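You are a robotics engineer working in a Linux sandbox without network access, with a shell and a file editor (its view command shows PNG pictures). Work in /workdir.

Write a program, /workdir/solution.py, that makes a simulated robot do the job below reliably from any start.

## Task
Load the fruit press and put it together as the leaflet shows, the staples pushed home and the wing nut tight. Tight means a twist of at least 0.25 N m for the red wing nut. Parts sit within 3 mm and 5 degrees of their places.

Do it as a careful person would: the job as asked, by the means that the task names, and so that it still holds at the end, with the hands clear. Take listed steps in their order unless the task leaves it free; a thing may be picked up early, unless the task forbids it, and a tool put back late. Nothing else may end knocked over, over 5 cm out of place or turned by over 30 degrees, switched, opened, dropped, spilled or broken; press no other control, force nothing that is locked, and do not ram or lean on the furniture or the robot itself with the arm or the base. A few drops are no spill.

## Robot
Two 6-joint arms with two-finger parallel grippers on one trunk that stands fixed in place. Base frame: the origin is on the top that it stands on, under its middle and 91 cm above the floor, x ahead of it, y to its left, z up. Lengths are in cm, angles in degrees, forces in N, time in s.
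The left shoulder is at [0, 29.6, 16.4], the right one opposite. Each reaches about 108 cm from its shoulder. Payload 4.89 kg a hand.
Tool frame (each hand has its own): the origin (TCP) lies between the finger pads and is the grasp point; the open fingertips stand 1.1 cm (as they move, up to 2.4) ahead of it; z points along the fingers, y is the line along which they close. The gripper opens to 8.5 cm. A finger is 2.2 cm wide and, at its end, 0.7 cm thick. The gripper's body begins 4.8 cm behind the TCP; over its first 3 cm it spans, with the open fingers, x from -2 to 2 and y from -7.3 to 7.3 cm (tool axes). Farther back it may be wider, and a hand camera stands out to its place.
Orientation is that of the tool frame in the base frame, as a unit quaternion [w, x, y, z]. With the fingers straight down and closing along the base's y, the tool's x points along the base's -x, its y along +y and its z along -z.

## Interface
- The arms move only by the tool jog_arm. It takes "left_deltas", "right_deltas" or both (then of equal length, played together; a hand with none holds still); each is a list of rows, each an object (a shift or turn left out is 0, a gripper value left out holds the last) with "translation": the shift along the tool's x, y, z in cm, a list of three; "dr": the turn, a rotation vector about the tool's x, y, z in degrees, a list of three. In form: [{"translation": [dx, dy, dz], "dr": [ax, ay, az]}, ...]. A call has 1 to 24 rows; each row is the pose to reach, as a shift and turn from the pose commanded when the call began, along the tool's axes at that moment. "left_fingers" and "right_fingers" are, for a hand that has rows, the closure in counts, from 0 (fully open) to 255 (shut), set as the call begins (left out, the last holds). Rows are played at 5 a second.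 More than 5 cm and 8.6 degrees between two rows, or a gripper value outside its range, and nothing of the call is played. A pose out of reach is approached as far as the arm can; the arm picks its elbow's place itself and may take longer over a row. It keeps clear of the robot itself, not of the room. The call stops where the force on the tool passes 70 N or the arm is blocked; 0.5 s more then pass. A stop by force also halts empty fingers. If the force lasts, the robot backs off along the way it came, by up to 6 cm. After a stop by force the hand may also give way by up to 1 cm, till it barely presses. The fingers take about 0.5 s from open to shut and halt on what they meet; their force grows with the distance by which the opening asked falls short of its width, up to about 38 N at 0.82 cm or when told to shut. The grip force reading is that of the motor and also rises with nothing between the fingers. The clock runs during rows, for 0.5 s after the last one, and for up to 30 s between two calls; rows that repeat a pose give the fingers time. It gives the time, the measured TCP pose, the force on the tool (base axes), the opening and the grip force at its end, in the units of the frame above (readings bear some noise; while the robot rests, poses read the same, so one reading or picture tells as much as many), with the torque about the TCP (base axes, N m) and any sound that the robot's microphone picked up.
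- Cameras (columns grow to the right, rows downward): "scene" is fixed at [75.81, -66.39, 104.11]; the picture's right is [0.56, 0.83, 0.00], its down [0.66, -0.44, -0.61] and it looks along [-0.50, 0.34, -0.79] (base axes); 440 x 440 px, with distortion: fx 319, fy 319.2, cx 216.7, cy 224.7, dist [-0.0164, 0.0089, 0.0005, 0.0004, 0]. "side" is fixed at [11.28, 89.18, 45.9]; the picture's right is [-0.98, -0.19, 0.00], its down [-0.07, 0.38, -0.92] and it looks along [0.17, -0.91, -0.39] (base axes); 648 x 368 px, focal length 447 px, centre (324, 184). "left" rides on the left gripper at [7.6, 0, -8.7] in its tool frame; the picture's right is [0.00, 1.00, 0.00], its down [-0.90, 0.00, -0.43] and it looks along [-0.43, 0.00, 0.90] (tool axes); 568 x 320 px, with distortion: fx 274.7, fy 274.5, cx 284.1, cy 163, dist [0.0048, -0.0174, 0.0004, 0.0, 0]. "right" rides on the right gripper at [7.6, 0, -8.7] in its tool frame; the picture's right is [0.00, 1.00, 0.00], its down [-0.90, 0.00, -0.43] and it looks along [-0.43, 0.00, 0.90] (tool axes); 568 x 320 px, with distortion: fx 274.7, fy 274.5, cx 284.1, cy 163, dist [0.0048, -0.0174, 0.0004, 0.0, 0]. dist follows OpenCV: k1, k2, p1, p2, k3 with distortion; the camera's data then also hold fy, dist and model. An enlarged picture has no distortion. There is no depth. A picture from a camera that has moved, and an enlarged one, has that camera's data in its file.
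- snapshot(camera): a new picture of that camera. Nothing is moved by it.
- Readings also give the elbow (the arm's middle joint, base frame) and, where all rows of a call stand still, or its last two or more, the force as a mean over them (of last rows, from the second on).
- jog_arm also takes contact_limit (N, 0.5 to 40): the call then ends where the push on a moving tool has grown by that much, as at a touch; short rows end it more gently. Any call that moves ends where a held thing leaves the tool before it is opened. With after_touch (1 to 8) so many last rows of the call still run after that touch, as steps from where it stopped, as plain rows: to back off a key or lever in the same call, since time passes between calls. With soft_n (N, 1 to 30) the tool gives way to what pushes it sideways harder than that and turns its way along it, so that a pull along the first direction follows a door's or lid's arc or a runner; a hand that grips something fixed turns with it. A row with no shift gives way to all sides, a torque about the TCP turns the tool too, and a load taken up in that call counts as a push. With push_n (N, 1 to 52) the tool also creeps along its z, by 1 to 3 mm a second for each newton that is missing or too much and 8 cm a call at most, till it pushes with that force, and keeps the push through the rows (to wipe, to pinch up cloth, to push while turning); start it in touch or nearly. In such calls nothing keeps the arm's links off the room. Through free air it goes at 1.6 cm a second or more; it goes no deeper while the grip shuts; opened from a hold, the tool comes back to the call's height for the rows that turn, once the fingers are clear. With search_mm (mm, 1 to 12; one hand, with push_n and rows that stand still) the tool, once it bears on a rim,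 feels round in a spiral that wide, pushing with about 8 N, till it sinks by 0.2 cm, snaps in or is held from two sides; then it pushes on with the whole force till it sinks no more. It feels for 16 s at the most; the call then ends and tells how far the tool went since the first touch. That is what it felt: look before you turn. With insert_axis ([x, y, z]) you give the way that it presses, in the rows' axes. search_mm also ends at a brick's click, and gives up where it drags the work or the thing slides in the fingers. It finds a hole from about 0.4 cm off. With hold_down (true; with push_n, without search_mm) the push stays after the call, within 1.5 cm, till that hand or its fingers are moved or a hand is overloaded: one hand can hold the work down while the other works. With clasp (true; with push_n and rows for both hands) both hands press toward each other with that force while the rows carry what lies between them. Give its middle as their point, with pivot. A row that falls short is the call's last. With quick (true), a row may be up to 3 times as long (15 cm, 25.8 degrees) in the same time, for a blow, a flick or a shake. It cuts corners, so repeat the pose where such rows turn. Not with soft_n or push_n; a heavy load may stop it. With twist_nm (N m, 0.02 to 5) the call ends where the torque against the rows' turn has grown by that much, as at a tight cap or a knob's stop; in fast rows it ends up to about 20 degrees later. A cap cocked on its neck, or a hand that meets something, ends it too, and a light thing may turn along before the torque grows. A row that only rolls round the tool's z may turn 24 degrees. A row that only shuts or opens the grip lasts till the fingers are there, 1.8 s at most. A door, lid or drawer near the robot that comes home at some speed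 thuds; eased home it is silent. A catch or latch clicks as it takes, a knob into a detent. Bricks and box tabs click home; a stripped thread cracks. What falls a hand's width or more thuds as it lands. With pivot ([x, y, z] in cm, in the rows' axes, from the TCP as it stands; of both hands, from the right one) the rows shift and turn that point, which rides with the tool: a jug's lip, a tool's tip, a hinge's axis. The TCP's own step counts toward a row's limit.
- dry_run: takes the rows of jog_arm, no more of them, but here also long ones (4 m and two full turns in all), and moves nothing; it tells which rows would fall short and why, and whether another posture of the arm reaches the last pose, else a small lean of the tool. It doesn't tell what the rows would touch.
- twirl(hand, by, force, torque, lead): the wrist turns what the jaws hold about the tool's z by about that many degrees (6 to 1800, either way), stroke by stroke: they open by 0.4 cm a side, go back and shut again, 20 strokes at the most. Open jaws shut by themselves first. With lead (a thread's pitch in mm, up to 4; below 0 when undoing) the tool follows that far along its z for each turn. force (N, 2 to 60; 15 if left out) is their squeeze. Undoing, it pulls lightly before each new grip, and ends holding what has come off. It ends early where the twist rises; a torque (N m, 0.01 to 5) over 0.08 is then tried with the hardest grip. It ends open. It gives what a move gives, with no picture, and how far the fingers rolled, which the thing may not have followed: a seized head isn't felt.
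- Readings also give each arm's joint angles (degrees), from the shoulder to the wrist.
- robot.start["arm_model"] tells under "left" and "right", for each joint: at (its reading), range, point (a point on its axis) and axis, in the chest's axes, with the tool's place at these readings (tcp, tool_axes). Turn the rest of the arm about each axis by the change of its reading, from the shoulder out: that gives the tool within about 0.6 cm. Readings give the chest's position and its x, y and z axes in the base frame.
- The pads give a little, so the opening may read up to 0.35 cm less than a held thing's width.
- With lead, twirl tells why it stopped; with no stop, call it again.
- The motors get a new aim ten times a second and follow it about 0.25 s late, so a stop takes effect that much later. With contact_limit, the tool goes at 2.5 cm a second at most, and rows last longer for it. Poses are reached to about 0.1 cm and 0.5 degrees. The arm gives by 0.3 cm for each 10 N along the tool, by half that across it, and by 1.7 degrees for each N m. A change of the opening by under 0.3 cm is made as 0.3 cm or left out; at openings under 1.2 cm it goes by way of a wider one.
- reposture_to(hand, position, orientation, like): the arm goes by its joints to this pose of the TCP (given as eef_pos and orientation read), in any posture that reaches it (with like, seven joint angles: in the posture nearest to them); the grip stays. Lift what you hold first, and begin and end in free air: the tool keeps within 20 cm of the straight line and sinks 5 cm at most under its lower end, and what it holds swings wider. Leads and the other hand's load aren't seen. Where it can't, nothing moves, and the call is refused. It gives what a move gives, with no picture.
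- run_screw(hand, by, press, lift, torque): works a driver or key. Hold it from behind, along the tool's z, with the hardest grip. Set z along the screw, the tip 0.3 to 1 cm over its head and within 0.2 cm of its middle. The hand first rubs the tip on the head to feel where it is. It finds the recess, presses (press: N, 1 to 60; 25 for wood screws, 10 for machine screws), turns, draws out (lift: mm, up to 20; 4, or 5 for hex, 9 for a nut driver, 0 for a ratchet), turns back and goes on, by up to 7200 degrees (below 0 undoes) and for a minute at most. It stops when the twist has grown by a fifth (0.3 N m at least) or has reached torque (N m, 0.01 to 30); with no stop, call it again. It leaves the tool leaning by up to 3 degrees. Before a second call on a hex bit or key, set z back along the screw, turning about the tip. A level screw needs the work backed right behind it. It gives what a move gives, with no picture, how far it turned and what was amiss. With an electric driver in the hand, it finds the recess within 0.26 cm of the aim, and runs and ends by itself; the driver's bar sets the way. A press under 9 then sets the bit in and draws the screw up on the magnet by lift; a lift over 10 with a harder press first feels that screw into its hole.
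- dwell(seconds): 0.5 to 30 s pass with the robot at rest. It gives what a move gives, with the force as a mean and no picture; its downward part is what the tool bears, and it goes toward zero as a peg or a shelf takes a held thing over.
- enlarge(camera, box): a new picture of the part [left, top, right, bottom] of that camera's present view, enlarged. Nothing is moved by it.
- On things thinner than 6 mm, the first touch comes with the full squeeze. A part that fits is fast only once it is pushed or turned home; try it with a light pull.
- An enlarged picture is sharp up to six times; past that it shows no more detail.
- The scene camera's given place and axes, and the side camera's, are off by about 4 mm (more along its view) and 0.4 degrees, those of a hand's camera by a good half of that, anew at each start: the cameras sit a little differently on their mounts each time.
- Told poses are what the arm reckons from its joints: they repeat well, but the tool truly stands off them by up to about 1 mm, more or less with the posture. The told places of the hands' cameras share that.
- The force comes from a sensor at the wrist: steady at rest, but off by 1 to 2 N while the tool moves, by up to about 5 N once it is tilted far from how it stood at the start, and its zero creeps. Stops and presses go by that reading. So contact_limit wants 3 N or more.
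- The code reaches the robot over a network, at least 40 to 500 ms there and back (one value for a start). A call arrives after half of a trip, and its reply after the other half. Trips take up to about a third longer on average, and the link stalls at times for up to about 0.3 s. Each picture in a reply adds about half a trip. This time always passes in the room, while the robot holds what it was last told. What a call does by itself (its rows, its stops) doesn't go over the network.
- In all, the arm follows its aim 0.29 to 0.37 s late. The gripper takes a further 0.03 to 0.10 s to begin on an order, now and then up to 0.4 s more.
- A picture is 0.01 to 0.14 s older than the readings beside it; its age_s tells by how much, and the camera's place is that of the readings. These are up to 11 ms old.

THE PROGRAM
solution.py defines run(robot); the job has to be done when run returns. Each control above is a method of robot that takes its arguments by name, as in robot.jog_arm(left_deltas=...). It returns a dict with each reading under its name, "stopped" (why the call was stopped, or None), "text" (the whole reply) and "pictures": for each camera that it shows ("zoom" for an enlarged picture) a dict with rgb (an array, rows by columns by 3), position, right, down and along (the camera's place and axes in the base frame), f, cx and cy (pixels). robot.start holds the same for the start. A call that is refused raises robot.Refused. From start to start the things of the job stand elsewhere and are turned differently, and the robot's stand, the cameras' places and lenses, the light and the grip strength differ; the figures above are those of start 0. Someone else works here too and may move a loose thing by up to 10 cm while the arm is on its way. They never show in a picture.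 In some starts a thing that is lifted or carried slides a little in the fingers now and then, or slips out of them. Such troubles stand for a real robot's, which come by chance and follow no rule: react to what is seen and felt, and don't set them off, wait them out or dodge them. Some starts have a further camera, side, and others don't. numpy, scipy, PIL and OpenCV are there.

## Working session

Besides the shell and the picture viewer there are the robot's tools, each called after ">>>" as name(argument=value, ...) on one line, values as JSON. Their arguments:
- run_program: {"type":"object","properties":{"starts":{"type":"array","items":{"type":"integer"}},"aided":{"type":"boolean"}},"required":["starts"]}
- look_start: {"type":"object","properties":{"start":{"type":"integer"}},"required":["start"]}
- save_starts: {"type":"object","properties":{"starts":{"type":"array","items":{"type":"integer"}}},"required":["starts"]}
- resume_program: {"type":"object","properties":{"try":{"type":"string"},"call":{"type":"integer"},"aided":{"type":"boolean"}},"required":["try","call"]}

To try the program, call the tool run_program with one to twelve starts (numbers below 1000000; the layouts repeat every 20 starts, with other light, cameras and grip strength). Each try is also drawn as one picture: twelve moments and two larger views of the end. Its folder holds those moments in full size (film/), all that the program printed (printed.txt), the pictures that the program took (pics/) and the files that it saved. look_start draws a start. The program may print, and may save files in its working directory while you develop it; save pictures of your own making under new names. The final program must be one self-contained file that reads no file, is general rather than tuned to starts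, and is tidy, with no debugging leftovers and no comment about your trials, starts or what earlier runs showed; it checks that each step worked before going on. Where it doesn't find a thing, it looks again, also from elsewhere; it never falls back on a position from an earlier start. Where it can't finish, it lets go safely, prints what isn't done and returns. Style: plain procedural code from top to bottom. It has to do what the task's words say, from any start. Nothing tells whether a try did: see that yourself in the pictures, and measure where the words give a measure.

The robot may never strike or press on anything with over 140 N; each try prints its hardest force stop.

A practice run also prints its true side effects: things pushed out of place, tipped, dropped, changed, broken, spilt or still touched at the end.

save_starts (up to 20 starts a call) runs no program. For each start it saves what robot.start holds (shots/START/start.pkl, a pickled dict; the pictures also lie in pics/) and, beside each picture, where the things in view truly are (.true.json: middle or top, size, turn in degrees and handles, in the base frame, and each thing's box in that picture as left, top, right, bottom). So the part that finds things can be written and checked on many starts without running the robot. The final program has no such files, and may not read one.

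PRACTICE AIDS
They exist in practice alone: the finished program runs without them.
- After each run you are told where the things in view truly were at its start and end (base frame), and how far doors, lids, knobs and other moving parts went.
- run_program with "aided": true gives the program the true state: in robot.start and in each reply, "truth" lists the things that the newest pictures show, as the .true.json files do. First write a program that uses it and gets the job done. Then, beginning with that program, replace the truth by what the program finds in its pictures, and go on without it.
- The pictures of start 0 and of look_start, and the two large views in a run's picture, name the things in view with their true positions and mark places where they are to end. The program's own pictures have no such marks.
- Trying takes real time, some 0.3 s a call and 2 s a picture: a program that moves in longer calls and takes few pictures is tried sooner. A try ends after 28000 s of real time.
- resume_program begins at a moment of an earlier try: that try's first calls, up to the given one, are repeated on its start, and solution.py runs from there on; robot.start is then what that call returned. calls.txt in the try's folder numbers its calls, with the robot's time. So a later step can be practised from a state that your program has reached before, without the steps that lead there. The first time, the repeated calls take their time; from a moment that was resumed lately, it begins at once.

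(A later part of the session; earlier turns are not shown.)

```bash
cd /workdir; cat src/55_looking.py
```

```text
# ---------------------------------------------------------------- looking

# Where the left camera aims for the survey, and the heading from which it looks; mirrored for the right one.
STATIONS = [(22, 26, -90), (46, 26, -90), (40, 14, -30), (16, 14, -30), (46, 20, 90), (22, 20, 90), (34, 40, 110), (34, 32, 150)]
TWINS = {'half': shift(z=WALL_TOP) @ turn(y=180), 'block': shift(z=1.2) @ turn(y=90) @ shift(z=-1.2)}
FIXED = np.full(6, 0.001)
FAIR, GOOD = 0.42, 0.6


class Lost(Trouble):
    """A thing isn't where it was last seen."""


def begin(robot):
    noted(robot.start)
    READING['lens'] = {}
    for hand in SIDE:
        shot = robot.start['pictures'][hand]
        READING['lens'][hand] = {'f': shot['f'], 'centre': np.array([shot['cx'], shot['cy']]), 'size': np.array(shot['rgb'].shape[1::-1])}
        SHOULDER[hand] = np.array(robot.start['arm_model'][hand]['point'][0]) + READING['chest position']


def shape_of(name):
    return SHAPES[THINGS[name]['kind']]


def middle_of(name):
    return moved(THINGS[name]['pose'], shape_of(name)['middle'])


def points_of(name):
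    return moved(THINGS[name]['pose'], shape_of(name)['edges'][:, :3])


def solids_but(name):
    return solids_of([(POLE, np.eye(4))] + [(shape_of(other), thing['pose']) for other, thing in THINGS.items() if other != name])


def aimed(point, distance, yaw, lean):
    """The tool pose whose camera sees the point from a distance, looking towards yaw and leaning from the vertical."""
    tool = turn(z=yaw) @ turn(y=33 - lean) @ DOWN
    sight = (turn(z=yaw) @ turn(y=-lean))[:3, :3] @ (0, 0, -distance)
    return shift(*point - sight - (tool @ CAMERA)[:3, 3]) @ tool


def robot_solids(hand, joints):
    """The solids of the robot that may come before this hand's camera."""
    other, cube = OTHER[hand], solid(arc(1.05, count=8), -0.9, 0.9)
    balls = np.vstack([*arm_balls(hand, joints)[:2], *arm_balls(other, joints_now(other))])
    arms = [np.c_[cube[:, :3], cube[:, 3] * ball[3] - cube[:, :3] @ ball[:3]] for ball in balls]
    return arms + solids_of([(gripper_shape(gap_now(other)), tool_pose(other))])


def blockers_now(hand):
    return robot_solids(hand, joints_now(hand)) + solids_of([(gripper_shape(gap_now(hand)), tool_pose(hand))])[:-1]


def wide_picture(robot, hand):
    """The whole view of a hand's camera, with a mask of where the robot is out of the way."""
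    view = view_of(robot.snapshot(camera=hand)['pictures'][hand], hand, blockers_now(hand))
    camera, size = camera_of(view), view['rgb'].shape[1::-1]
    pixels = np.dstack(np.meshgrid(*[np.arange(4, count, 8) for count in size]))
    rays = np.dstack([(pixels - view['centre']) / view['f'], np.ones(pixels.shape[:2])]).reshape(-1, 3) @ camera[:3, :3].T
    ends = camera[:3, 3] + rays * (camera[2, 3] / np.maximum(-rays[:, 2:], 0.2))
    free = ~hidden(ends, camera[:3, 3], view['blockers'] + POLE['solids']).reshape(pixels.shape[:2])
    view['free'] = cv2.erode(cv2.resize(free.astype(np.float32), size), np.ones((7, 7)))
    return view


def picture(robot, hand, points, margin=1.5):
    """A view from the hand's camera, enlarged to the points with a margin (cm) around them."""
    lens = READING['lens'][hand]
    local = moved(inv(tool_pose(hand) @ CAMERA @ MOUNT[hand]), points)
    depth = np.maximum(local[:, 2:], 3)
    pixels, spare = local[:, :2] / depth * lens['f'] + lens['centre'], margin * lens['f'] / np.median(depth)
    low, high = np.clip(pixels.min(0) - spare, 0, lens['size']), np.clip(pixels.max(0) + spare, 0, lens['size'])
    size = lens['size'] * np.clip(((high - low) / lens['size']).max(), 1 / 6, 1)
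    corner = np.clip((low + high - size) / 2, 0, lens['size'] - size)
    if size[0] > 0.92 * lens['size'][0]:
        return wide_picture(robot, hand)
    box = np.r_[corner, corner + size].round().astype(int).tolist()
    return view_of(robot.enlarge(camera=hand, box=box)['pictures']['zoom'], hand, blockers_now(hand))


def take_viewpoint(robot, hand, points, distance, eyes=(), lean=35, hiding=(), keep_from=()):
    """Takes the hand's camera to where it sees the points, from another side than the given eyes; tells whether it could.

    hiding are solids that shouldn't come between; keep_from are joint angles that the other arm is yet to take.
    """
    middle, things, options = (points.min(0) + points.max(0)) / 2, obstacles() + [(LOW_AIR, np.eye(4))], []
    for yaw in range(-180, 180, 20):
        for steeper, farther in ((0, 0), (12, 0), (24, 0), (0, 8), (16, 8)):
            tool = aimed(middle, distance + farther, yaw, lean - steeper)
            joints, eye = joints_for(hand, tool), (tool @ CAMERA)[:3, 3]
            if joints is not None and (joints > JOINT_RANGE[0] + 5).all() and (joints < JOINT_RANGE[1] - 5).all():
                apart = min([1.0] + [norm(unit(eye - middle) - unit(other - middle)) for other in eyes])
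                options.append((apart - steeper / 120 - farther / 60 - np.abs(joints - joints_now(hand)).max() / 900, tool, joints))
    best = None
    for merit, tool, joints in sorted(options, key=lambda option: -option[0]):
        if best and merit < best[0]:
            break
        if room_at(hand, joints, OPEN, things) > 2 and all(body_room(hand, joints, OPEN, other) > 2 for other in keep_from):
            eye, some = (tool @ CAMERA)[:3, 3], points[::len(points) // 20 + 1]
            merit -= 1.5 * hidden(some, eye, list(hiding) + robot_solids(hand, joints)).mean()
            if (not best or merit > best[0]) and route(hand, tool, OPEN):
                best = merit, tool
    if best:
        travel(robot, hand, best[1], OPEN)
    return best is not None


def views_around(robot, hand, name, count, distance):
    views = []
    while len(views) < count and take_viewpoint(robot, hand, points_of(name), distance, [camera_of(view)[:3, 3] for view in views],
                                                hiding=solids_but(name)):
        views.append(picture(robot, hand, points_of(name)))
    return views


def set_pan(pose):
    """Notes where the pan stands, and with it all that is on it."""
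    for thing in THINGS.values():
        if 'seat' in thing:
            thing['pose'] = pose @ inv(THINGS['pan']['pose']) @ thing['pose']
    THINGS['pan']['pose'] = pose


def best_fit(name, views, starts, slack=LOOSE, spans=SPANS, axes=np.eye(3)):
    """The fit from the first starting pose, unless one from another is clearly better."""
    blockers = solids_but(name)
    fits = [fitted(shape_of(name), pose, views, blockers, slack, spans, axes) for pose in starts]
    return max(fits, key=lambda fit: fit[1] * (1.04 if fit is fits[0] else 1))


def searched_fit(name, views, starts):
    """The best fit from the starting poses or, where that is poor, from many others around them."""
    dice, middle = np.random.default_rng(0), shape_of(name)['middle']
    pose, score = best_fit(name, views, starts)
    for spread in (0.5, 1.0, 1.5):
        if score < GOOD:
            others = [shift(*dice.normal(size=3) * 1.2 * spread) @ turned_about(start, moved(start, middle), dice.normal(size=3) * 12 * spread)
                      for start in starts * 20]
            pose, score = best_fit(name, views, [pose] + others[:20])
    return pose, score


def colour_match(volume, kind, pose):
    cells = ((upper_edges(SHAPES[kind], pose, 40)[1] - (*CORNER, 0)) / (CELL, CELL, LAYER)).round().astype(int) + (RIM, RIM, 0)
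    i, j, layer = np.clip(cells, 0, np.array(volume.shape)[[2, 3, 0]] - 1).T
    return volume[layer, BINS + 1 + list(COLOURS).index(KINDS[kind][1]), i, j].mean() / 255


def stands_free(kind, pose):
    """Whether a thing could lie so: on the table or a board, and in no other thing."""
    others = [(shape_of(name), thing['pose']) for name, thing in THINGS.items() if thing['kind'] not in ('holder', 'unseen')]
    lowest = moved(pose, SHAPES[kind]['edges'][:, :3])[:, 2].min()
    apart = all(norm(moved(pose, SHAPES[kind]['middle']) - middle_of(name)) > 0.5 * SHAPES[kind]['reach'] + 1
                for name, thing in THINGS.items() if thing['kind'] == kind)
    return apart and -0.6 < lowest < 2.7 and distance_between(SHAPES[kind], pose, others + [(POLE, np.eye(4))]) > -0.5


def blank_out(volume, name):
    """Takes the cues that a thing accounts for out of the volume."""
    points, mask = points_of(name), np.zeros(volume.shape[2:], np.uint8)
    cells = ((points[:, :2] - CORNER) / CELL + RIM).round().astype(np.int32)[:, ::-1]
    kind = THINGS[name]['kind']
    if kind in ('board', 'half'):
        mask[tuple(np.clip(cells[:, ::-1], 0, np.array(mask.shape) - 1).T)] = 1
        mask = cv2.dilate(mask, np.ones((3, 3)))
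    else:
        cv2.fillConvexPoly(mask, cv2.convexHull(cells), 1)
    volume[:int(points[:, 2].max() / LAYER) + 2, :BINS + 1, mask > 0] //= 2 if kind == 'board' else 8


def locate(volume, views, kind, rests):
    """Adds to the known things those of this kind that the views show."""
    names = [name for name in ([kind] if KINDS[kind][0] == 1 else [kind + ' 1', kind + ' 2']) if name not in THINGS]
    shape, blockers, fits = SHAPES[kind], solids_but(None), []
    slack = LOOSE if kind in TASK else LEVEL
    for _, group in likely_poses(volume, kind, 12 if kind in ('half', 'block', 'staple', 'leaflet') else 5, rests) if names else []:
        near = [view for view in views if in_picture(view, projected(view, moved(group[0], shape['middle']))[0], -4 * shape['reach'])]
        pose = max((fitted(shape, pose, near, blockers, slack, (0.8, 0.5, 0.35)) for pose in group), key=lambda fit: fit[1])[0]
        pose, score = fitted(shape, pose, near, blockers, slack, (0.5, 0.35, 0.3))
        fits.append((score * (0.3 + 0.7 * colour_match(volume, kind, pose)), pose))
    for score, pose in sorted(fits, key=lambda fit: -fit[0]):
        if names and score > 0.12 and stands_free(kind, pose):
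            THINGS[names[0]] = {'kind': kind, 'pose': pose, 'score': score}
            blank_out(volume, names.pop(0))


def pan_in(views):
    """The pan's pose from wide views: first its rim, then the way that its spout points."""
    shape = SHAPES['pan']
    rough = [fitted(shape, group[0], views, slack=LEVEL) for _, group in likely_poses(cue_volume(views), 'pan', 3, [turn()])]
    pose = max(rough, key=lambda fit: fit[1])[0]
    edges = shape['edges']
    spout = {**shape, 'edges': edges[edges[:, 1] < -11]}
    pose = max((pose @ turn(z=yaw) for yaw in range(0, 360, 2)), key=lambda pose: fitted(spout, pose, views, (), FIXED, (0.35,))[1])
    pose, score = fitted(shape, pose, views, solids_but('pan'), LEVEL)
    if score < 0.1:
        raise Lost('the pan is not to be seen')
    return pose


def sweep(robot, offset):
    """Wide views of the whole table from both hands."""
    views = []
    THINGS['unseen'] = {'kind': 'unseen', 'pose': np.eye(4)}
    for hand in SIDE:
        park(robot, OTHER[hand])
        for x, y, yaw in STATIONS:
            goal = aimed(np.array([x, -SIDE[hand] * y, 0]), 44, -SIDE[hand] * (yaw - offset), 30)
            poses = route(hand, goal, OPEN)
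            if poses:
                play(robot, hand, poses + poses[-1:] * 2, OPEN)
                views.append(wide_picture(robot, hand))
    del THINGS['unseen']
    return views


def calibrate(robot, views):
    """Fits the mounts of both cameras, and the pan's pose, to views of the pan from all round."""
    close = []
    for hand in ('right', 'left'):
        park(robot, OTHER[hand])
        close += views_around(robot, hand, 'pan', 5, 32)
    for _ in range(2):
        set_pan(fitted(SHAPES['pan'], THINGS['pan']['pose'], views + close, solids_but('pan'), LEVEL, calibrate=True)[0])


def take_stock(views, all_rests=False):
    """Finds in wide views all that isn't on the press."""
    for name in [name for name, thing in THINGS.items() if name != 'pan' and 'seat' not in thing]:
        del THINGS[name]
    volume = cue_volume(views)
    blank_out(volume, 'pan')
    for kind in list(KINDS)[1:]:
        locate(volume, views, kind, KINDS[kind][4][:4 if all_rests else 2 if kind == 'half' else 1])
    for name, thing in list(THINGS.items()):
        if thing['kind'] == 'staple' and 'seat' not in thing and tilt_of(thing['pose']) < 20:
            THINGS['holder of ' + name] = {'kind': 'holder', 'pose': thing['pose']}


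def survey(robot, round_number):
    """Looks over the whole table; each round from a little elsewhere."""
    views = sweep(robot, (0, 15, -12)[round_number % 3])
    pose = pan_in(views)
    THINGS.setdefault('pan', {'kind': 'pan', 'pose': pose})
    set_pan(pose)
    if 'calibrated' not in READING:
        set_pan(fitted(SHAPES['pan'], pose, views, slack=LEVEL, calibrate=True)[0])
        take_stock(views)
        calibrate(robot, views)
        READING['calibrated'] = True
    take_stock(views, round_number > 0)


def examine(robot, name):
    """Measures a thing's pose from close by; gives the views."""
    thing, views = THINGS[name], []
    for hand in sorted(SIDE, key=lambda hand: abs(norm(middle_of(name)[:2] - SHOULDER[hand][:2]) - 36)):
        if len(views) < 2:
            park(robot, OTHER[hand])
            views += views_around(robot, hand, name, 2 - len(views), 28)
    starts = [thing['pose']] + [thing['pose'] @ TWINS[kind] for kind in TWINS if kind == thing['kind']]
    starts += [turned_about(pose, middle_of(name), (*xy, 0)) for pose in starts for xy in arc(9, count=4)]
    pose, score = searched_fit(name, views, starts)
    if score < FAIR:
        raise Lost('the %s is not where it was seen' % name)
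    thing['pose'], thing['score'] = pose, score
    return views
```

```bash
cd /workdir; cat src/60_planning.py
```

```text
# ---------------------------------------------------------------- planning grasps

BACK = np.array([0, 0, -1.0])
PARKINGS = (60, 110, 160, 20)
HOVER = SPINDLE_TOP + 2.5

# In the leaflet's order: each kind's seats in the press frame, and the height above its seat from which it is set down.
TASK = {
    'bag': ([turn(z=yaw) @ shift(z=FLOOR) for yaw in (0, 180)], 1.0),
    'half': ([turn(z=yaw) @ shift(z=FLOOR) for yaw in (0, 180)], 1.2),
    'staple': ([shift(x, 0, FLOOR + LUG_TOP - PIN_LENGTH) for x in (LUG_X, -LUG_X)], 2.9),
    'moon': ([turn(z=yaw) @ shift(z=9.2) for yaw in (0, 180)], 4.6),
    'block': ([shift(x, 0, 12.0) for x in (2.33, -2.33)], 1.2),
    'plate': ([shift(z=14.4)], 5.3),
    'washer': ([shift(z=16.8)], 2.9),
    'nut': ([shift(z=17.2)], 2.5),
}


def pinches(point, closing, pointing, width, tilts, cost=0.0, bite=0.0):
    """Grasps whose fingertips reach as far as the point, tilted about a line along which they close, that bite behind it."""
    grasps, closing, pointing = [], np.array(closing, float), np.array(pointing, float)
    for tilt in sorted({sign * tilt for tilt in tilts for sign in (1, -1)}):
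        along = moved(turn(*tilt * closing), pointing)
        tip = point - 1.1 * abs(np.sin(np.radians(tilt))) * pointing + bite * (along - (along @ pointing) * pointing)
        for across in (closing, -closing):
            grasps.append({'pose': frame(np.c_[np.cross(across, along), across, along], tip - fingertip(width) * along),
                           'width': width, 'cost': cost + abs(tilt) / 150})
    return grasps


def grasps_of(kind):
    x_axis, y_axis, grasps = (1, 0, 0), (0, 1, 0), []
    if kind == 'bag':
        for x in (0, 1.9, -1.9, 2.2, -2.2):
            far = np.sqrt(5.72 ** 2 - max(abs(x) - 1.1, 0) ** 2)
            grasps += pinches((x, (far + 1.02) / 2, 1.6), y_axis, BACK, far - 1.02, (0, 15, 20, 25, 30, 45), abs(x) / 10)
        for depth, pointing in ((4.0, (0, 1, 0)), (2.8, (0, -1, 0))):
            grasps += pinches((0, depth, 2.6), (0, 0, 1), pointing, 5.2, (0,), 0.2)
    if kind == 'half':
        for angle in np.linspace(13.9, 166.1, 8):
            outward = moved(turn(z=angle), x_axis)
            grasps += pinches(6.5 * outward + (0, 0, 5.9), outward, BACK, 0.8, (0, 20, 25, 30, 35, 45, 55, 65), abs(angle - 90) / 120, 1.3)
    if kind == 'staple':
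        grasps += pinches((0, 0, 3.55), x_axis, BACK, 1.0, (0, 15, 25), 0, 0.5) + pinches((0, 0, 2.9), y_axis, BACK, 3.6, (0, 20, 45), 0.9)
    if kind == 'moon':
        for x in np.arange(-2, 2.1, 0.5):
            grasps += pinches((x, 3.17, 1.42), y_axis, BACK, 1.35, (0, 20, 25, 30, 35, 40), abs(x) / 20)
        grasps += pinches((0, 3.45, 0.25), y_axis, BACK, 5.1, (0, 30), 0.3)
    if kind == 'block':
        for roll, width, height in ((0, 2.2, 2.4), (90, 2.4, 2.2), (180, 2.2, 2.4), (270, 2.4, 2.2)):
            closing, pointing = moved(turn(y=roll), [x_axis, BACK])
            for y in (0, 2.3, -2.3, 2.8, -2.8):
                grasps += pinches((0, y, 1.2) + (height / 2 - 0.35) * pointing, closing, pointing, width, (0, 10, 20, 45), abs(y) / 20)
    if kind in ('plate', 'washer'):
        for closing in arc(1, 0, 160, 9):
            grasps += pinches((0, 0, 1.0 if kind == 'plate' else -0.3), (*closing, 0), BACK, 3.4 if kind == 'plate' else 3.6, (0,))
    if kind == 'washer':
        grasps += [grasp for closing in arc(1, 0, 150, 6) for grasp in pinches((0, 0, 0.12), (*closing, 0), BACK, 3.6, (0,), 0.8)]
    if kind == 'plate':
        grasps += [grasp for closing in arc(1, 0, 150, 6) for grasp in pinches((0, 0, 1.0), (*closing, 0), BACK, 3.4, (20, 35), 0.2)]
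    if kind == 'nut':
        grasps += [grasp for closing in arc(1, 67.5, 112.5, 2) for grasp in pinches((0, 0, 0.8), (*closing, 0), BACK, 3.33, (0,))]
    return grasps


def likes_of(kind):
    """The changes of pose that leave a kind looking and fitting the same."""
    middle = SHAPES[kind]['middle']
    yaws = {'staple': 180, 'block': 180, 'plate': 30, 'washer': 30, 'nut': 30}.get(kind, 360)
    flips = (0, 180) if kind in ('bag', 'block', 'washer') else (0,)
    return [turn(z=yaw) @ turned_about(np.eye(4), middle, (0, flip, 0)) for yaw in range(0, 360, yaws) for flip in flips]


def way_in(tool):
    """The poses from which the tool comes in to a grasp: high up, and a little way back along the fingers."""
    back = tool @ shift(z=-6)
    return shift(z=max(0, 13.5 - back[2, 3])) @ back, back


def lifted(pose, kind, height):
    """The pose of a thing when it is raised until its lowest point is at least at that height."""
    return shift(z=max(2.0, height - moved(pose, SHAPES[kind]['edges'][:, :3])[:, 2].min())) @ pose


def entry(kind, tool):
    """The poses, from its seat, by which a part comes in when the tool holds it so: tight fits go in tipped, one side first."""
    if kind == 'half':
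        tipped = turned_about(np.eye(4), (0, WALL_OUTER, 0), (-5.5, 0, 0))
        return [shift(0, -0.15, 1.2) @ tipped, shift(0, -0.15, 0.1) @ tipped, shift(0, 0.25, 0.1) @ tipped, shift(0, 0.25, 0.15)]
    if kind == 'moon':
        side = -np.sign(tool[0, 2])
        return [shift(x * side, -0.04, z) @ turn(y=12 * side) for x, z in ((-0.35, 5.1), (-0.35, 3.8), (-0.05, 3.2), (0.03, 1.6))] + [shift(z=1.2)]
    return []


def release_gap(grasp):
    return grasp['width'] + 0.6


def takeable(name, pose):
    """The grasps by which the gripper could take a thing at this pose, with their merit and opening."""
    things, found = obstacles(name), []
    for number, grasp in enumerate(GRASPS[THINGS[name]['kind']]):
        tool = pose @ grasp['pose']
        if tool[2, 2] < -0.35 and hand_room(tool, grasp['width'], things) > 0.1:
            for spare in (1.8, 1.0):
                room = min(hand_room(tool, grasp['width'] + spare, things + [(shape_of(name), pose)]),
                           hand_room(tool @ shift(z=-2), grasp['width'] + spare, things) - 0.1)
                if room > 0.15:
                    merit = min(room, 0.5) + spare / 4 - grasp['cost'] - 0.3 * READING['tried'].count((THINGS[name]['kind'], number))
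                    found.append({**grasp, 'number': number, 'opening': min(grasp['width'] + spare, OPEN), 'merit': merit})
                    break
    return found


def reach_room(hand, tools, gap, things, parkings):
    """The parking of the other arm that leaves this one room at all these tool poses, and that room."""
    ways = [joints_for(hand, tool) for tool in tools]
    if any(joints is None or (joints < JOINT_RANGE[0]).any() or (joints > JOINT_RANGE[1]).any() for joints in ways):
        return None, -9.0
    best = None, -9.0
    for parking in parkings:
        room = min(arm_room(hand, joints, gap, things, parked_joints(OTHER[hand], parking)) for joints in ways)
        if room > best[1] + 0.3:
            best = parking, room
        if room > 1.5:
            break
    return best


def plan_move(name, pose, grasps, goals, height=HOVER):
    """The best way to bring a thing from its pose to one of the goals by one of the grasps, or None."""
    kind, things, options, best = THINGS[name]['kind'], obstacles(name), [], None
    for grasp in grasps:
        for goal in goals:
            tool = goal @ grasp['pose']
            room = hand_room(tool, release_gap(grasp), things) if tool[2, 2] < -0.35 else -1
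            if room > 0.05:
                options.append((grasp['merit'] + 1.5 * min(room, 0.5) + 0.5 * min(room, 1.1), grasp, goal))
    taking = {}
    for merit, grasp, goal in sorted(options, key=lambda option: -option[0]):
        if best and merit < best['merit'] + 0.02:
            break
        start, end = pose @ grasp['pose'], goal @ grasp['pose']
        for hand in SIDE:
            if (hand, grasp['number']) not in taking:
                tools = [start, *way_in(start), lifted(pose, kind, 11) @ grasp['pose']]
                taking[hand, grasp['number']] = reach_room(hand, tools, grasp['opening'], things, PARKINGS)
            parking, room = taking[hand, grasp['number']]
            if room > 0.4:
                tools = [end, way_in(end)[0], lifted(goal, kind, height) @ grasp['pose']]
                tools += [goal @ step @ grasp['pose'] for step in entry(kind, grasp['pose'])[-2:-1]]
                room = min(room, reach_room(hand, tools, release_gap(grasp), things, (parking,))[1])
            total = merit - 0.2 * max(2 - room, 0) - 0.1 * (SIDE[hand] * start[1, 3] > 10) - 0.1 * (SIDE[hand] * end[1, 2] < -0.2)
            if room > 0.4 and (not best or total > best['merit']):
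                best = {'hand': hand, 'grasp': grasp, 'goal': goal, 'parking': parking, 'merit': total}
    return best


def free_spots(name):
    """Places on the table and the boards where there is room for a thing, the roomiest first."""
    boards = [thing['pose'] for thing in THINGS.values() if thing['kind'] == 'board']
    others = np.vstack([points_of(other) for other, thing in THINGS.items() if other != name and thing['kind'] != 'board'])
    radius, spots = {'half': 7.5, 'bag': 6.0, 'moon': 6.0}.get(THINGS[name]['kind'], 4.5), []
    for x in np.arange(18, 54, 2.0):
        for y in np.arange(-44, 45, 2.0):
            inset = max([-depth_outside(SHAPES['board']['solids'][0][:-2], moved(inv(board), (x, y, 0))) for board in boards] + [-99])
            room = min(norm(others[:, :2] - (x, y), axis=1).min(), norm(THINGS['pan']['pose'][:2, 3] - (x, y)) - PAN_RADIUS,
                       *[norm(SHOULDER[hand][:2] - (x, y)) - 18 for hand in SIDE])
            if abs(inset) > radius and room > radius + 1:
                spots.append((min(room, radius + 6) - 0.02 * norm(middle_of(name)[:2] - (x, y)), (x, y, BOARD_TOP * (inset > 0))))
    chosen = []
    for _, spot in sorted(spots, reverse=True):
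        if all(norm(np.subtract(spot, other)) > 7 for other in chosen):
            chosen.append(spot)
    return chosen[:5]


def standing(name, rests):
    """For each free spot, the poses in which a thing could be left there."""
    shape = shape_of(name)
    for spot in free_spots(name):
        for rest in rests:
            pose = rest @ shift(*-shape['middle'])
            pose = shift(z=-moved(pose, shape['edges'][:, :3])[:, 2].min()) @ pose
            poses = [shift(*spot) @ turn(z=yaw) @ pose for yaw in range(0, 360, 30)]
            yield [pose for pose in poses if distance_between(shape, shift(z=0.6) @ pose, obstacles(name)) > 0.5]


def plan_detour(name, grasps, goals):
    """A move that leaves a thing where it can be taken anew in a way that reaches one of the goals, or None."""
    kind = THINGS[name]['kind']
    rests = [turn(x=90), turn(x=-90)] if kind == 'block' and abs(THINGS[name]['pose'][2, 0]) > 0.7 else []
    for poses in standing(name, rests or [like for like in likes_of(kind)[:2] if kind in ('bag', 'block')] or [turn()]):
        for _ in range(3):
            move = plan_move(name, THINGS[name]['pose'], grasps, poses, 11)
            if move is None:
                break
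            if plan_move(name, move['goal'], takeable(name, move['goal']), goals):
                return move
            poses = [pose for pose in poses if pose is not move['goal']]
    return None


GRASPS = {kind: grasps_of(kind) for kind in TASK}
```

```bash
cd /workdir; cat src/70_handling.py src/80_job.py
```

```text
# ---------------------------------------------------------------- taking and setting down

IN_HAND = np.array([0.3, 0.05, 0.3, 0.7, 2, 0.7])
NUDGED = np.array([1, 1, 0.001, 0.01, 0.01, 0.5])
ANCHOR = np.array([0.03, 0.03, 0.03, 0.001, 0.001, 0.001])


def holds(hand):
    return hand in HELD and gap_now(hand) > max(0.2, HELD[hand]['grasp']['width'] - 0.8)


def follow(hand):
    """Notes where the held thing is now; gives its name."""
    name = HELD[hand]['name']
    if not holds(hand):
        raise Lost('the %s has slipped out' % name)
    THINGS[name]['pose'] = tool_pose(hand) @ HELD[hand]['pose']
    return name


def tool_for(hand, pose):
    return pose @ inv(HELD[hand]['pose'])


def measure_held(hand, views):
    """Finds how the thing sits in the fingers."""
    name, tool = follow(hand), tool_pose(hand)
    pose, pads = THINGS[name]['pose'], moved(tool, (0, 0, 1))
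    starts, slack = [pose] + [turned_about(pose, pads, angle * tool[:3, 1]) for angle in (-8, 8, -18, 18)], IN_HAND
    if THINGS[name]['kind'] == 'half':
        starts, slack = starts + [pose @ turn(z=yaw) for yaw in (-4, 4, -8, 8)], IN_HAND * (1.5, 3, 1.5, 3, 1.5, 4)
    pose, score = best_fit(name, views, starts, slack, SPANS, tool[:3, :3])
    if score < 0.8 * FAIR:
        raise Trouble('the %s is not to be seen in the fingers' % name)
    THINGS[name]['pose'], HELD[hand]['pose'] = pose, inv(tool) @ pose


def look_at_held(robot, hand):
    measure_held(hand, [picture(robot, hand, points_of(follow(hand)), 2.5)])


def ease(robot, hand, goal, what, limit=8):
    """Moves straight and slowly to a pose that should be reached without a touch."""
    if glide(robot, hand, goal, 1.0, contact_limit=limit):
        raise Trouble('the %s hand was stopped %s' % (hand, what))


def touch_down(robot, hand, goal, past=0.0, limit=5):
    """Lowers the tool to the goal, or that much past it, unless it bears on something; gives how far above the goal it ends."""
    near = shift(z=0.7) @ goal
    if tool_pose(hand)[2, 3] < near[2, 3] + 0.3 or not glide(robot, hand, near, 0.4, contact_limit=limit):
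        glide(robot, hand, shift(z=-past) @ goal, 0.11, contact_limit=limit)
    return tool_pose(hand)[2, 3] - goal[2, 3]


def grip(robot, name, move, views):
    """Closes the fingers on a thing, and sees how they have it."""
    hand, grasp, thing = move['hand'], move['grasp'], THINGS[name]
    READING['tried'].append((thing['kind'], grasp['number']))
    park(robot, OTHER[hand], move['parking'])
    travel(robot, hand, way_in(thing['pose'] @ grasp['pose'])[0], grasp['opening'])
    view = picture(robot, hand, points_of(name))
    if best_fit(name, [view], [thing['pose']], 0.1 * LOOSE, SPANS[2:])[1] < 0.5 * thing['score']:
        READING['tried'].pop()
        raise Lost('the %s has been moved' % name)
    thing['pose'] = best_fit(name, views + [view], [thing['pose']], spans=SPANS[3:])[0]
    tool = thing['pose'] @ grasp['pose']
    ease(robot, hand, way_in(tool)[1], 'above the ' + name)
    ease(robot, hand, tool, 'on its way to the ' + name)
    set_fingers(robot, hand, 0)
    HELD[hand] = {'name': name, 'grasp': grasp, 'pose': inv(tool_pose(hand)) @ thing['pose'], 'origin': thing['pose']}
    try:
        if abs(gap_now(hand) - grasp['width']) > 0.6:
            raise Trouble('the fingers did not close on the %s as they should' % name)
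        look_at_held(robot, hand)
    except Trouble:
        del HELD[hand]
        set_fingers(robot, hand, grasp['opening'])
        raise
    READING['tried'].pop()


def raise_held(robot, hand):
    """Lifts the held thing clear of all around it."""
    name = follow(hand)
    pose, height = THINGS[name]['pose'], HOVER if over_press(name) else 11
    THINGS[name].pop('seat', None)
    ease(robot, hand, shift(z=3) @ tool_pose(hand), 'lifting the ' + name, 25)
    goal = tool_for(hand, lifted(pose, THINGS[name]['kind'], height))
    if goal[2, 3] > tool_pose(hand)[2, 3]:
        glide(robot, hand, goal, 1.0 if over_press(name) else 3.0)
    look_at_held(robot, hand)


def let_go(robot, hand):
    """Opens the fingers a little and draws them back."""
    gap = release_gap(HELD[hand]['grasp'])
    follow(hand)
    del HELD[hand]
    set_fingers(robot, hand, gap)
    withdraw(robot, hand)


def withdraw(robot, hand):
    high, back = way_in(tool_pose(hand))
    play(robot, hand, line(tool_pose(hand), back, 1.0) + line(back, high, 2.0) + [high])


def set_down(robot, hand, goal):
    """Leaves the held thing on the table or a board."""
    name = follow(hand)
    travel(robot, hand, tool_for(hand, lifted(goal, THINGS[name]['kind'], 11)))
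    look_at_held(robot, hand)
    touch_down(robot, hand, tool_for(hand, goal), 0.3)
    let_go(robot, hand)


# ---------------------------------------------------------------- seating parts on the press

def on_press(name):
    return inv(THINGS['pan']['pose']) @ THINGS[name]['pose']


def over_press(name):
    return norm(points_of(name)[:, :2] - THINGS['pan']['pose'][:2, 3], axis=1).min() < PAN_RADIUS - 0.5


def seated(kind):
    return [name for name, thing in THINGS.items() if thing['kind'] == kind and thing.get('seat') is not None]


def misfit(name, seat):
    """How far a part is from a seat: sideways, in height, and in angle."""
    kind, pose, middle = THINGS[name]['kind'], on_press(name), shape_of(name)['middle']
    angles = [norm(rotation_vector(inv(seat @ like) @ pose)) for like in likes_of(kind)]
    if kind in ('plate', 'washer', 'nut'):
        angles = [tilt_of(pose @ like) for like in likes_of(kind)]
    way = moved(pose, middle) - moved(seat, middle)
    return norm(way[:2]), way[2], min(angles)


def sits_well(name, seat, share=1.0):
    """Whether a part is well within what is allowed, or within that share of it."""
    sideways, height, angle = misfit(name, seat)
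    if THINGS[name]['kind'] == 'half' and (height > 0.2 or tilt_of(on_press(name)) > 2):
        return False
    return sideways < 0.24 * share and abs(height) < 0.35 and angle < 3.5 * share


def aim_for(kind, place):
    """Where exactly to bring a part: staples and half-moon boards go by how the basket stands."""
    halves = [on_press(name) for name in seated('half')]
    if kind == 'staple':
        lugs = np.vstack([moved(half, [(-LUG_X, LUG_Y, LUG_TOP), (LUG_X, LUG_Y, LUG_TOP)]) for half in halves])
        first, second = lugs[lugs[:, 0] * place[0, 3] > 0]
        yaw = wrapped(np.degrees(np.arctan2(*(second - first)[1::-1])) - 90, 180)
        return shift(*(first + second)[:2] / 2, place[2, 3]) @ turn(z=yaw) @ frame(place[:3, :3])
    if kind == 'moon':
        half = max(halves, key=lambda half: half[1, 1] * place[1, 1])
        return shift(half[0, 3], 0.5 * half[1, 3]) @ place
    return place


def watch(robot, hand, name, places):
    """Brings the other hand's camera to where it sees a part at these places in the press frame; gives the hands that watch."""
    poses = [THINGS['pan']['pose'] @ place for place in places]
    tools = [tool_for(hand, pose) for pose in poses]
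    ways = [joints_for(hand, tool) for tool in tools + [way_in(tools[-1])[0]]]
    if any(joints is None for joints in ways):
        raise Trouble('the %s arm cannot bring the %s to its seat as it holds it' % (hand, name))
    hiding = solids_but(name) + solids_of([(gripper_shape(gap_now(hand)), tools[1])])
    points = np.vstack([moved(pose, shape_of(name)['edges'][:, :3]) for pose in poses[:2]])
    came = take_viewpoint(robot, OTHER[hand], points, 34, [(tools[1] @ CAMERA)[:3, 3]], 58, hiding, ways)
    return [hand, OTHER[hand]] if came else [hand]


def sight_pan(robot, hands):
    """Measures the pan and the basket anew; gives for each camera the small shift that makes it see the pan just there."""
    views = [picture(robot, hand, points_of('pan'), 0.7) for hand in hands]
    pose, score = best_fit('pan', views, [THINGS['pan']['pose']], NUDGED)
    if score < 0.6 * FAIR:
        raise Lost('the pan is not where it was seen')
    set_pan(pose)
    anchors = {view['hand']: pose @ inv(best_fit('pan', [view], [pose], ANCHOR, SPANS[-3:])[0]) for view in views}
    views = [{**view, 'told': anchors[view['hand']] @ view['told']} for view in views]
    for name in seated('half'):
        THINGS[name]['pose'] = best_fit(name, views, [THINGS[name]['pose']], 0.1 * LOOSE, SPANS[3:])[0]
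    return anchors


def anchored_views(robot, anchors, name):
    views = [picture(robot, hand, points_of(name)) for hand in anchors]
    return [{**view, 'told': anchors[view['hand']] @ view['told']} for view in views]


def bring_to_seat(robot, hand, place):
    """Carries the held part over its seat and lowers it there; gives the hands whose cameras watch."""
    name = follow(hand)
    kind = THINGS[name]['kind']
    outward = unit(moved(place, shape_of(name)['middle']) * (1, 1, 0)) * (kind in ('bag', 'half', 'moon', 'block'))
    aside = shift(*0.5 * outward + (0, 0, TASK[kind][1])) @ place
    high = lifted(aside, kind, HOVER)

    def tool_at(pose):
        return tool_for(hand, THINGS['pan']['pose'] @ pose)

    def measure():
        measure_held(hand, anchored_views(robot, anchors, follow(hand)))

    travel(robot, hand, tool_at(high))
    hands = watch(robot, hand, follow(hand), [high, aside, place])
    anchors = sight_pan(robot, hands)
    measure()
    if hand_room(tool_at(place), gap_now(hand) + 0.4, obstacles()) < -0.05:
        raise Trouble('the %s has turned too far in the fingers' % name)
    glide(robot, hand, tool_at(high))
    ease(robot, hand, tool_at(aside), 'lowering the ' + name)
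    anchors = sight_pan(robot, hands)
    measure()
    for offset in [(0, 0), (0, 0), *arc(0.15, count=4)]:
        aim = aim_for(kind, place)
        way = [shift(*offset) @ aim @ step for step in entry(kind, inv(HELD[hand]['pose']))] or [shift(*offset, TASK[kind][1]) @ aim]
        ease(robot, hand, tool_at(way[0]), 'over the seat of the ' + name)
        rows = [pose for a, b in zip(way, way[1:]) for pose in line(tool_at(a), tool_at(b), 0.25, 2)]
        if not play(robot, hand, rows, contact_limit=6):
            left = touch_down(robot, hand, tool_at(aim if rows or kind in ('bag', 'block') else shift(*offset) @ aim))
            if kind == 'nut' and left < 1.6 or kind == 'staple' and push_staple(robot, hand, tool_at(aim)):
                return hands
            measure()
            if kind not in ('nut', 'staple') and sits_well(name, aim, 0.7):
                return hands
        glide(robot, hand, shift(z=max(tool_at(way[0])[2, 3] - tool_pose(hand)[2, 3], 0.3)) @ tool_pose(hand), 0.7)
        measure()
    raise Trouble('the %s does not go down to its seat' % name)


def push_staple(robot, hand, goal):
    """Pushes the held staple into the lugs, feeling for their holes if it bears on them; tells whether it went home."""
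    if tool_pose(hand)[2, 3] > goal[2, 3] + PIN_LENGTH - 0.3:
        play(robot, hand, [tool_pose(hand)] * 3, push_n=10, search_mm=3, insert_axis=(-tool_pose(hand)[2, :3]).tolist())
        follow(hand)
    if tool_pose(hand)[2, 3] < goal[2, 3] + PIN_LENGTH - 0.3:
        glide(robot, hand, shift(z=goal[2, 3] - 0.7 - tool_pose(hand)[2, 3]) @ tool_pose(hand), 0.12, contact_limit=12)
    return tool_pose(hand)[2, 3] < goal[2, 3] + 0.25


def check_seat(robot, hands, name, seat):
    """Measures a part that was let go on the press, and notes it as seated if it sits well."""
    thing = THINGS[name]
    thing['seat'], place = None, TASK[thing['kind']][0][seat]
    views = anchored_views(robot, sight_pan(robot, hands), name)
    pose, score = searched_fit(name, views, [thing['pose']])
    if score < FAIR:
        raise Lost('the %s is not to be seen on its seat' % name)
    thing['pose'], thing['score'] = pose, score
    if not sits_well(name, place):
        raise Trouble('the %s does not sit well' % name)
    thing['seat'] = seat


# ---------------------------------------------------------------- the wing nut

def turning_room(hand, tool):
    """How far the wrist can turn clockwise from this pose."""
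    joints = joints_for(hand, tool)
    return -1.0 if joints is None or abs(joints[5]) > 168 else 168 - SIDE[hand] * joints[5]


def roll(robot, hand, angle, step, **options):
    """Turns the tool about its own axis; clockwise, seen from above, for an angle over 0."""
    count = int(np.ceil(abs(angle) / step))
    return play(robot, hand, [tool_pose(hand) @ turn(z=angle * (i + 1) / count) for i in range(count)], **options)


def twist_now(robot, hand):
    return noted(robot.dwell(seconds=0.5))[hand + '_torque'][2]


def on_spindle(name):
    return norm(on_press(name)[:2, 3]) < 0.3 and tilt_of(on_press(name)) < 6 and on_press(name)[2, 3] < SPINDLE_TOP - 0.2


def regrip_nut(robot, hand):
    """Lets go of the nut, turns the wrist back above its wings and takes it again; gives the twist that the free hand reads."""
    name, held = follow(hand), HELD.pop(hand)
    set_fingers(robot, hand, held['grasp']['width'] + 0.7)
    glide(robot, hand, shift(z=3.2) @ tool_pose(hand), 1.6)
    pose, score = best_fit(name, [picture(robot, hand, points_of(name))], [THINGS[name]['pose'] @ turn(z=yaw) for yaw in (0, 12, -12)],
                           np.array([0.02, 0.02, 0.05, 0.01, 0.01, 20]))
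    if score < 0.8 * FAIR:
        raise Trouble('the nut does not stand on the spindle as it was left')
    THINGS[name]['pose'] = shift(*THINGS['pan']['pose'][:2, 3], pose[2, 3]) @ turn(z=yaw_of(pose))
    grasp = max(GRASPS['nut'], key=lambda grasp: turning_room(hand, THINGS[name]['pose'] @ grasp['pose']))
    tool = THINGS[name]['pose'] @ grasp['pose']
    roll(robot, hand, turning_room(hand, tool_pose(hand)) - turning_room(hand, tool), 22)
    glide(robot, hand, shift(z=2.8) @ tool)
    ease(robot, hand, tool, 'on its way to the nut')
    free_twist = twist_now(robot, hand)
    set_fingers(robot, hand, 0)
    HELD[hand] = {**held, 'grasp': grasp, 'pose': inv(tool_pose(hand)) @ THINGS[name]['pose']}
    return free_twist


def screw_down(robot, hand):
    """Runs the nut down the spindle stroke by stroke, and tightens it."""
    name, free_twist = follow(hand), twist_now(robot, hand)
    THINGS[name]['seat'] = None
    for _ in range(18):
        stopped = roll(robot, hand, turning_room(hand, tool_pose(hand)), 8, push_n=5, twist_nm=0.15)
        _log('   stroke z %.2f' % on_press(follow(hand))[2, 3], force_now(hand), READING[hand + '_torque'], free_twist, 'gap %.2f' % gap_now(hand), READING.get('sound'))
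        while stopped and turning_room(hand, tool_pose(hand)) > 4 and on_press(follow(hand))[2, 3] < 17.6:
            twist = twist_now(robot, hand) - free_twist
            _log('    t %.2f' % twist, force_now(hand), '%.1f' % yaw_of(tool_pose(hand) @ DOWN), READING.get('sound'))
            if twist > 0.42:
                return
            roll(robot, hand, 3, 1)
        free_twist = regrip_nut(robot, hand)
    raise Trouble('the nut does not come tight')


# ---------------------------------------------------------------- the job

def install(robot, name):
    """Brings one part to a free seat of its kind."""
    kind = THINGS[name]['kind']
    free = [seat for seat in range(len(TASK[kind][0])) if seat not in [THINGS[other]['seat'] for other in seated(kind)]]
    places = [(seat, TASK[kind][0][seat] @ like) for seat in free for like in likes_of(kind)]
    for _ in range(3):
        views = examine(robot, name)
        goals, grasps = [THINGS['pan']['pose'] @ place for _, place in places], takeable(name, THINGS[name]['pose'])
        move = plan_move(name, THINGS[name]['pose'], grasps, goals)
        if move:
            break
        detour = plan_detour(name, grasps, goals)
        if not detour:
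            raise Trouble('there is no way to take the %s' % name)
        grip(robot, name, detour, views)
        raise_held(robot, detour['hand'])
        set_down(robot, detour['hand'], detour['goal'])
    else:
        raise Trouble('the %s cannot be taken so that it reaches its seat' % name)
    hand, (seat, place) = move['hand'], next(entry for entry, goal in zip(places, goals) if goal is move['goal'])
    grip(robot, name, move, views)
    hands = [hand]
    if kind != 'nut' or not on_spindle(name):
        raise_held(robot, hand)
        hands = bring_to_seat(robot, hand, place)
    if kind == 'nut':
        screw_down(robot, hand)
    let_go(robot, hand)
    check_seat(robot, hands, name, seat)


def put_aside(robot, hand):
    """Leaves the held thing where it was taken or at a free spot; the nut stays on the spindle."""
    name = follow(hand)
    if THINGS[name]['kind'] == 'nut' and on_spindle(name):
        return let_go(robot, hand)
    raise_held(robot, hand)
    origin, things = HELD[hand]['origin'], obstacles()
    goals = [origin] * (norm(origin[:2, 3] - THINGS['pan']['pose'][:2, 3]) > PAN_RADIUS)
    goals += [pose for poses in standing(name, likes_of(THINGS[name]['kind'])[:2]) for pose in poses]
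    for goal in goals:
        tool, gap = tool_for(hand, goal), release_gap(HELD[hand]['grasp'])
        if tool[2, 2] < -0.35 and hand_room(tool, gap, things) > 0:
            parking, room = reach_room(hand, [tool, way_in(tool)[0], shift(z=11) @ tool], gap, things, PARKINGS)
            if room > 0.2:
                park(robot, OTHER[hand], parking)
                return set_down(robot, hand, goal)
    raise Trouble('there is no place to put the %s down' % name)


def free_hands(robot):
    """Puts aside what is still held and takes both hands up and out."""
    for hand in SIDE:
        if holds(hand):
            put_aside(robot, hand)
        HELD.pop(hand, None)
        if hand_room(tool_pose(hand), gap_now(hand), obstacles() + [(LOW_AIR, np.eye(4))]) < 1.5:
            set_fingers(robot, hand, min(gap_now(hand) + 0.6, OPEN))
            withdraw(robot, hand)


def build(robot):
    """Works through the leaflet; gives the kind of part at which it had to give up, or None."""
    surveys, stale = READING.get('surveys', 0), 'pan' not in THINGS
    for kind, (seats, _) in TASK.items():
        troubles = 0
        while len(seated(kind)) < len(seats):
            try:
                free_hands(robot)
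                if stale:
                    surveys += 1
                    survey(robot, surveys - 1)
                    stale = False
                loose = [name for name, thing in THINGS.items() if thing['kind'] == kind and name not in seated(kind)]
                if not loose:
                    raise Lost('a %s is not to be seen' % kind)
                install(robot, max(loose, key=lambda name: ('seat' in THINGS[name], THINGS[name]['score'])))
            except Trouble as trouble:
                print(trouble)
                troubles += 1
                stale = stale or isinstance(trouble, Lost) or any(not holds(hand) for hand in HELD)
                if troubles > 3:
                    return kind
    return None


def run(robot):
    begin(robot)
    READING['tried'] = []
    undone = build(robot)
    print('left undone from the %s on' % undone if undone else 'the press is put together')
```

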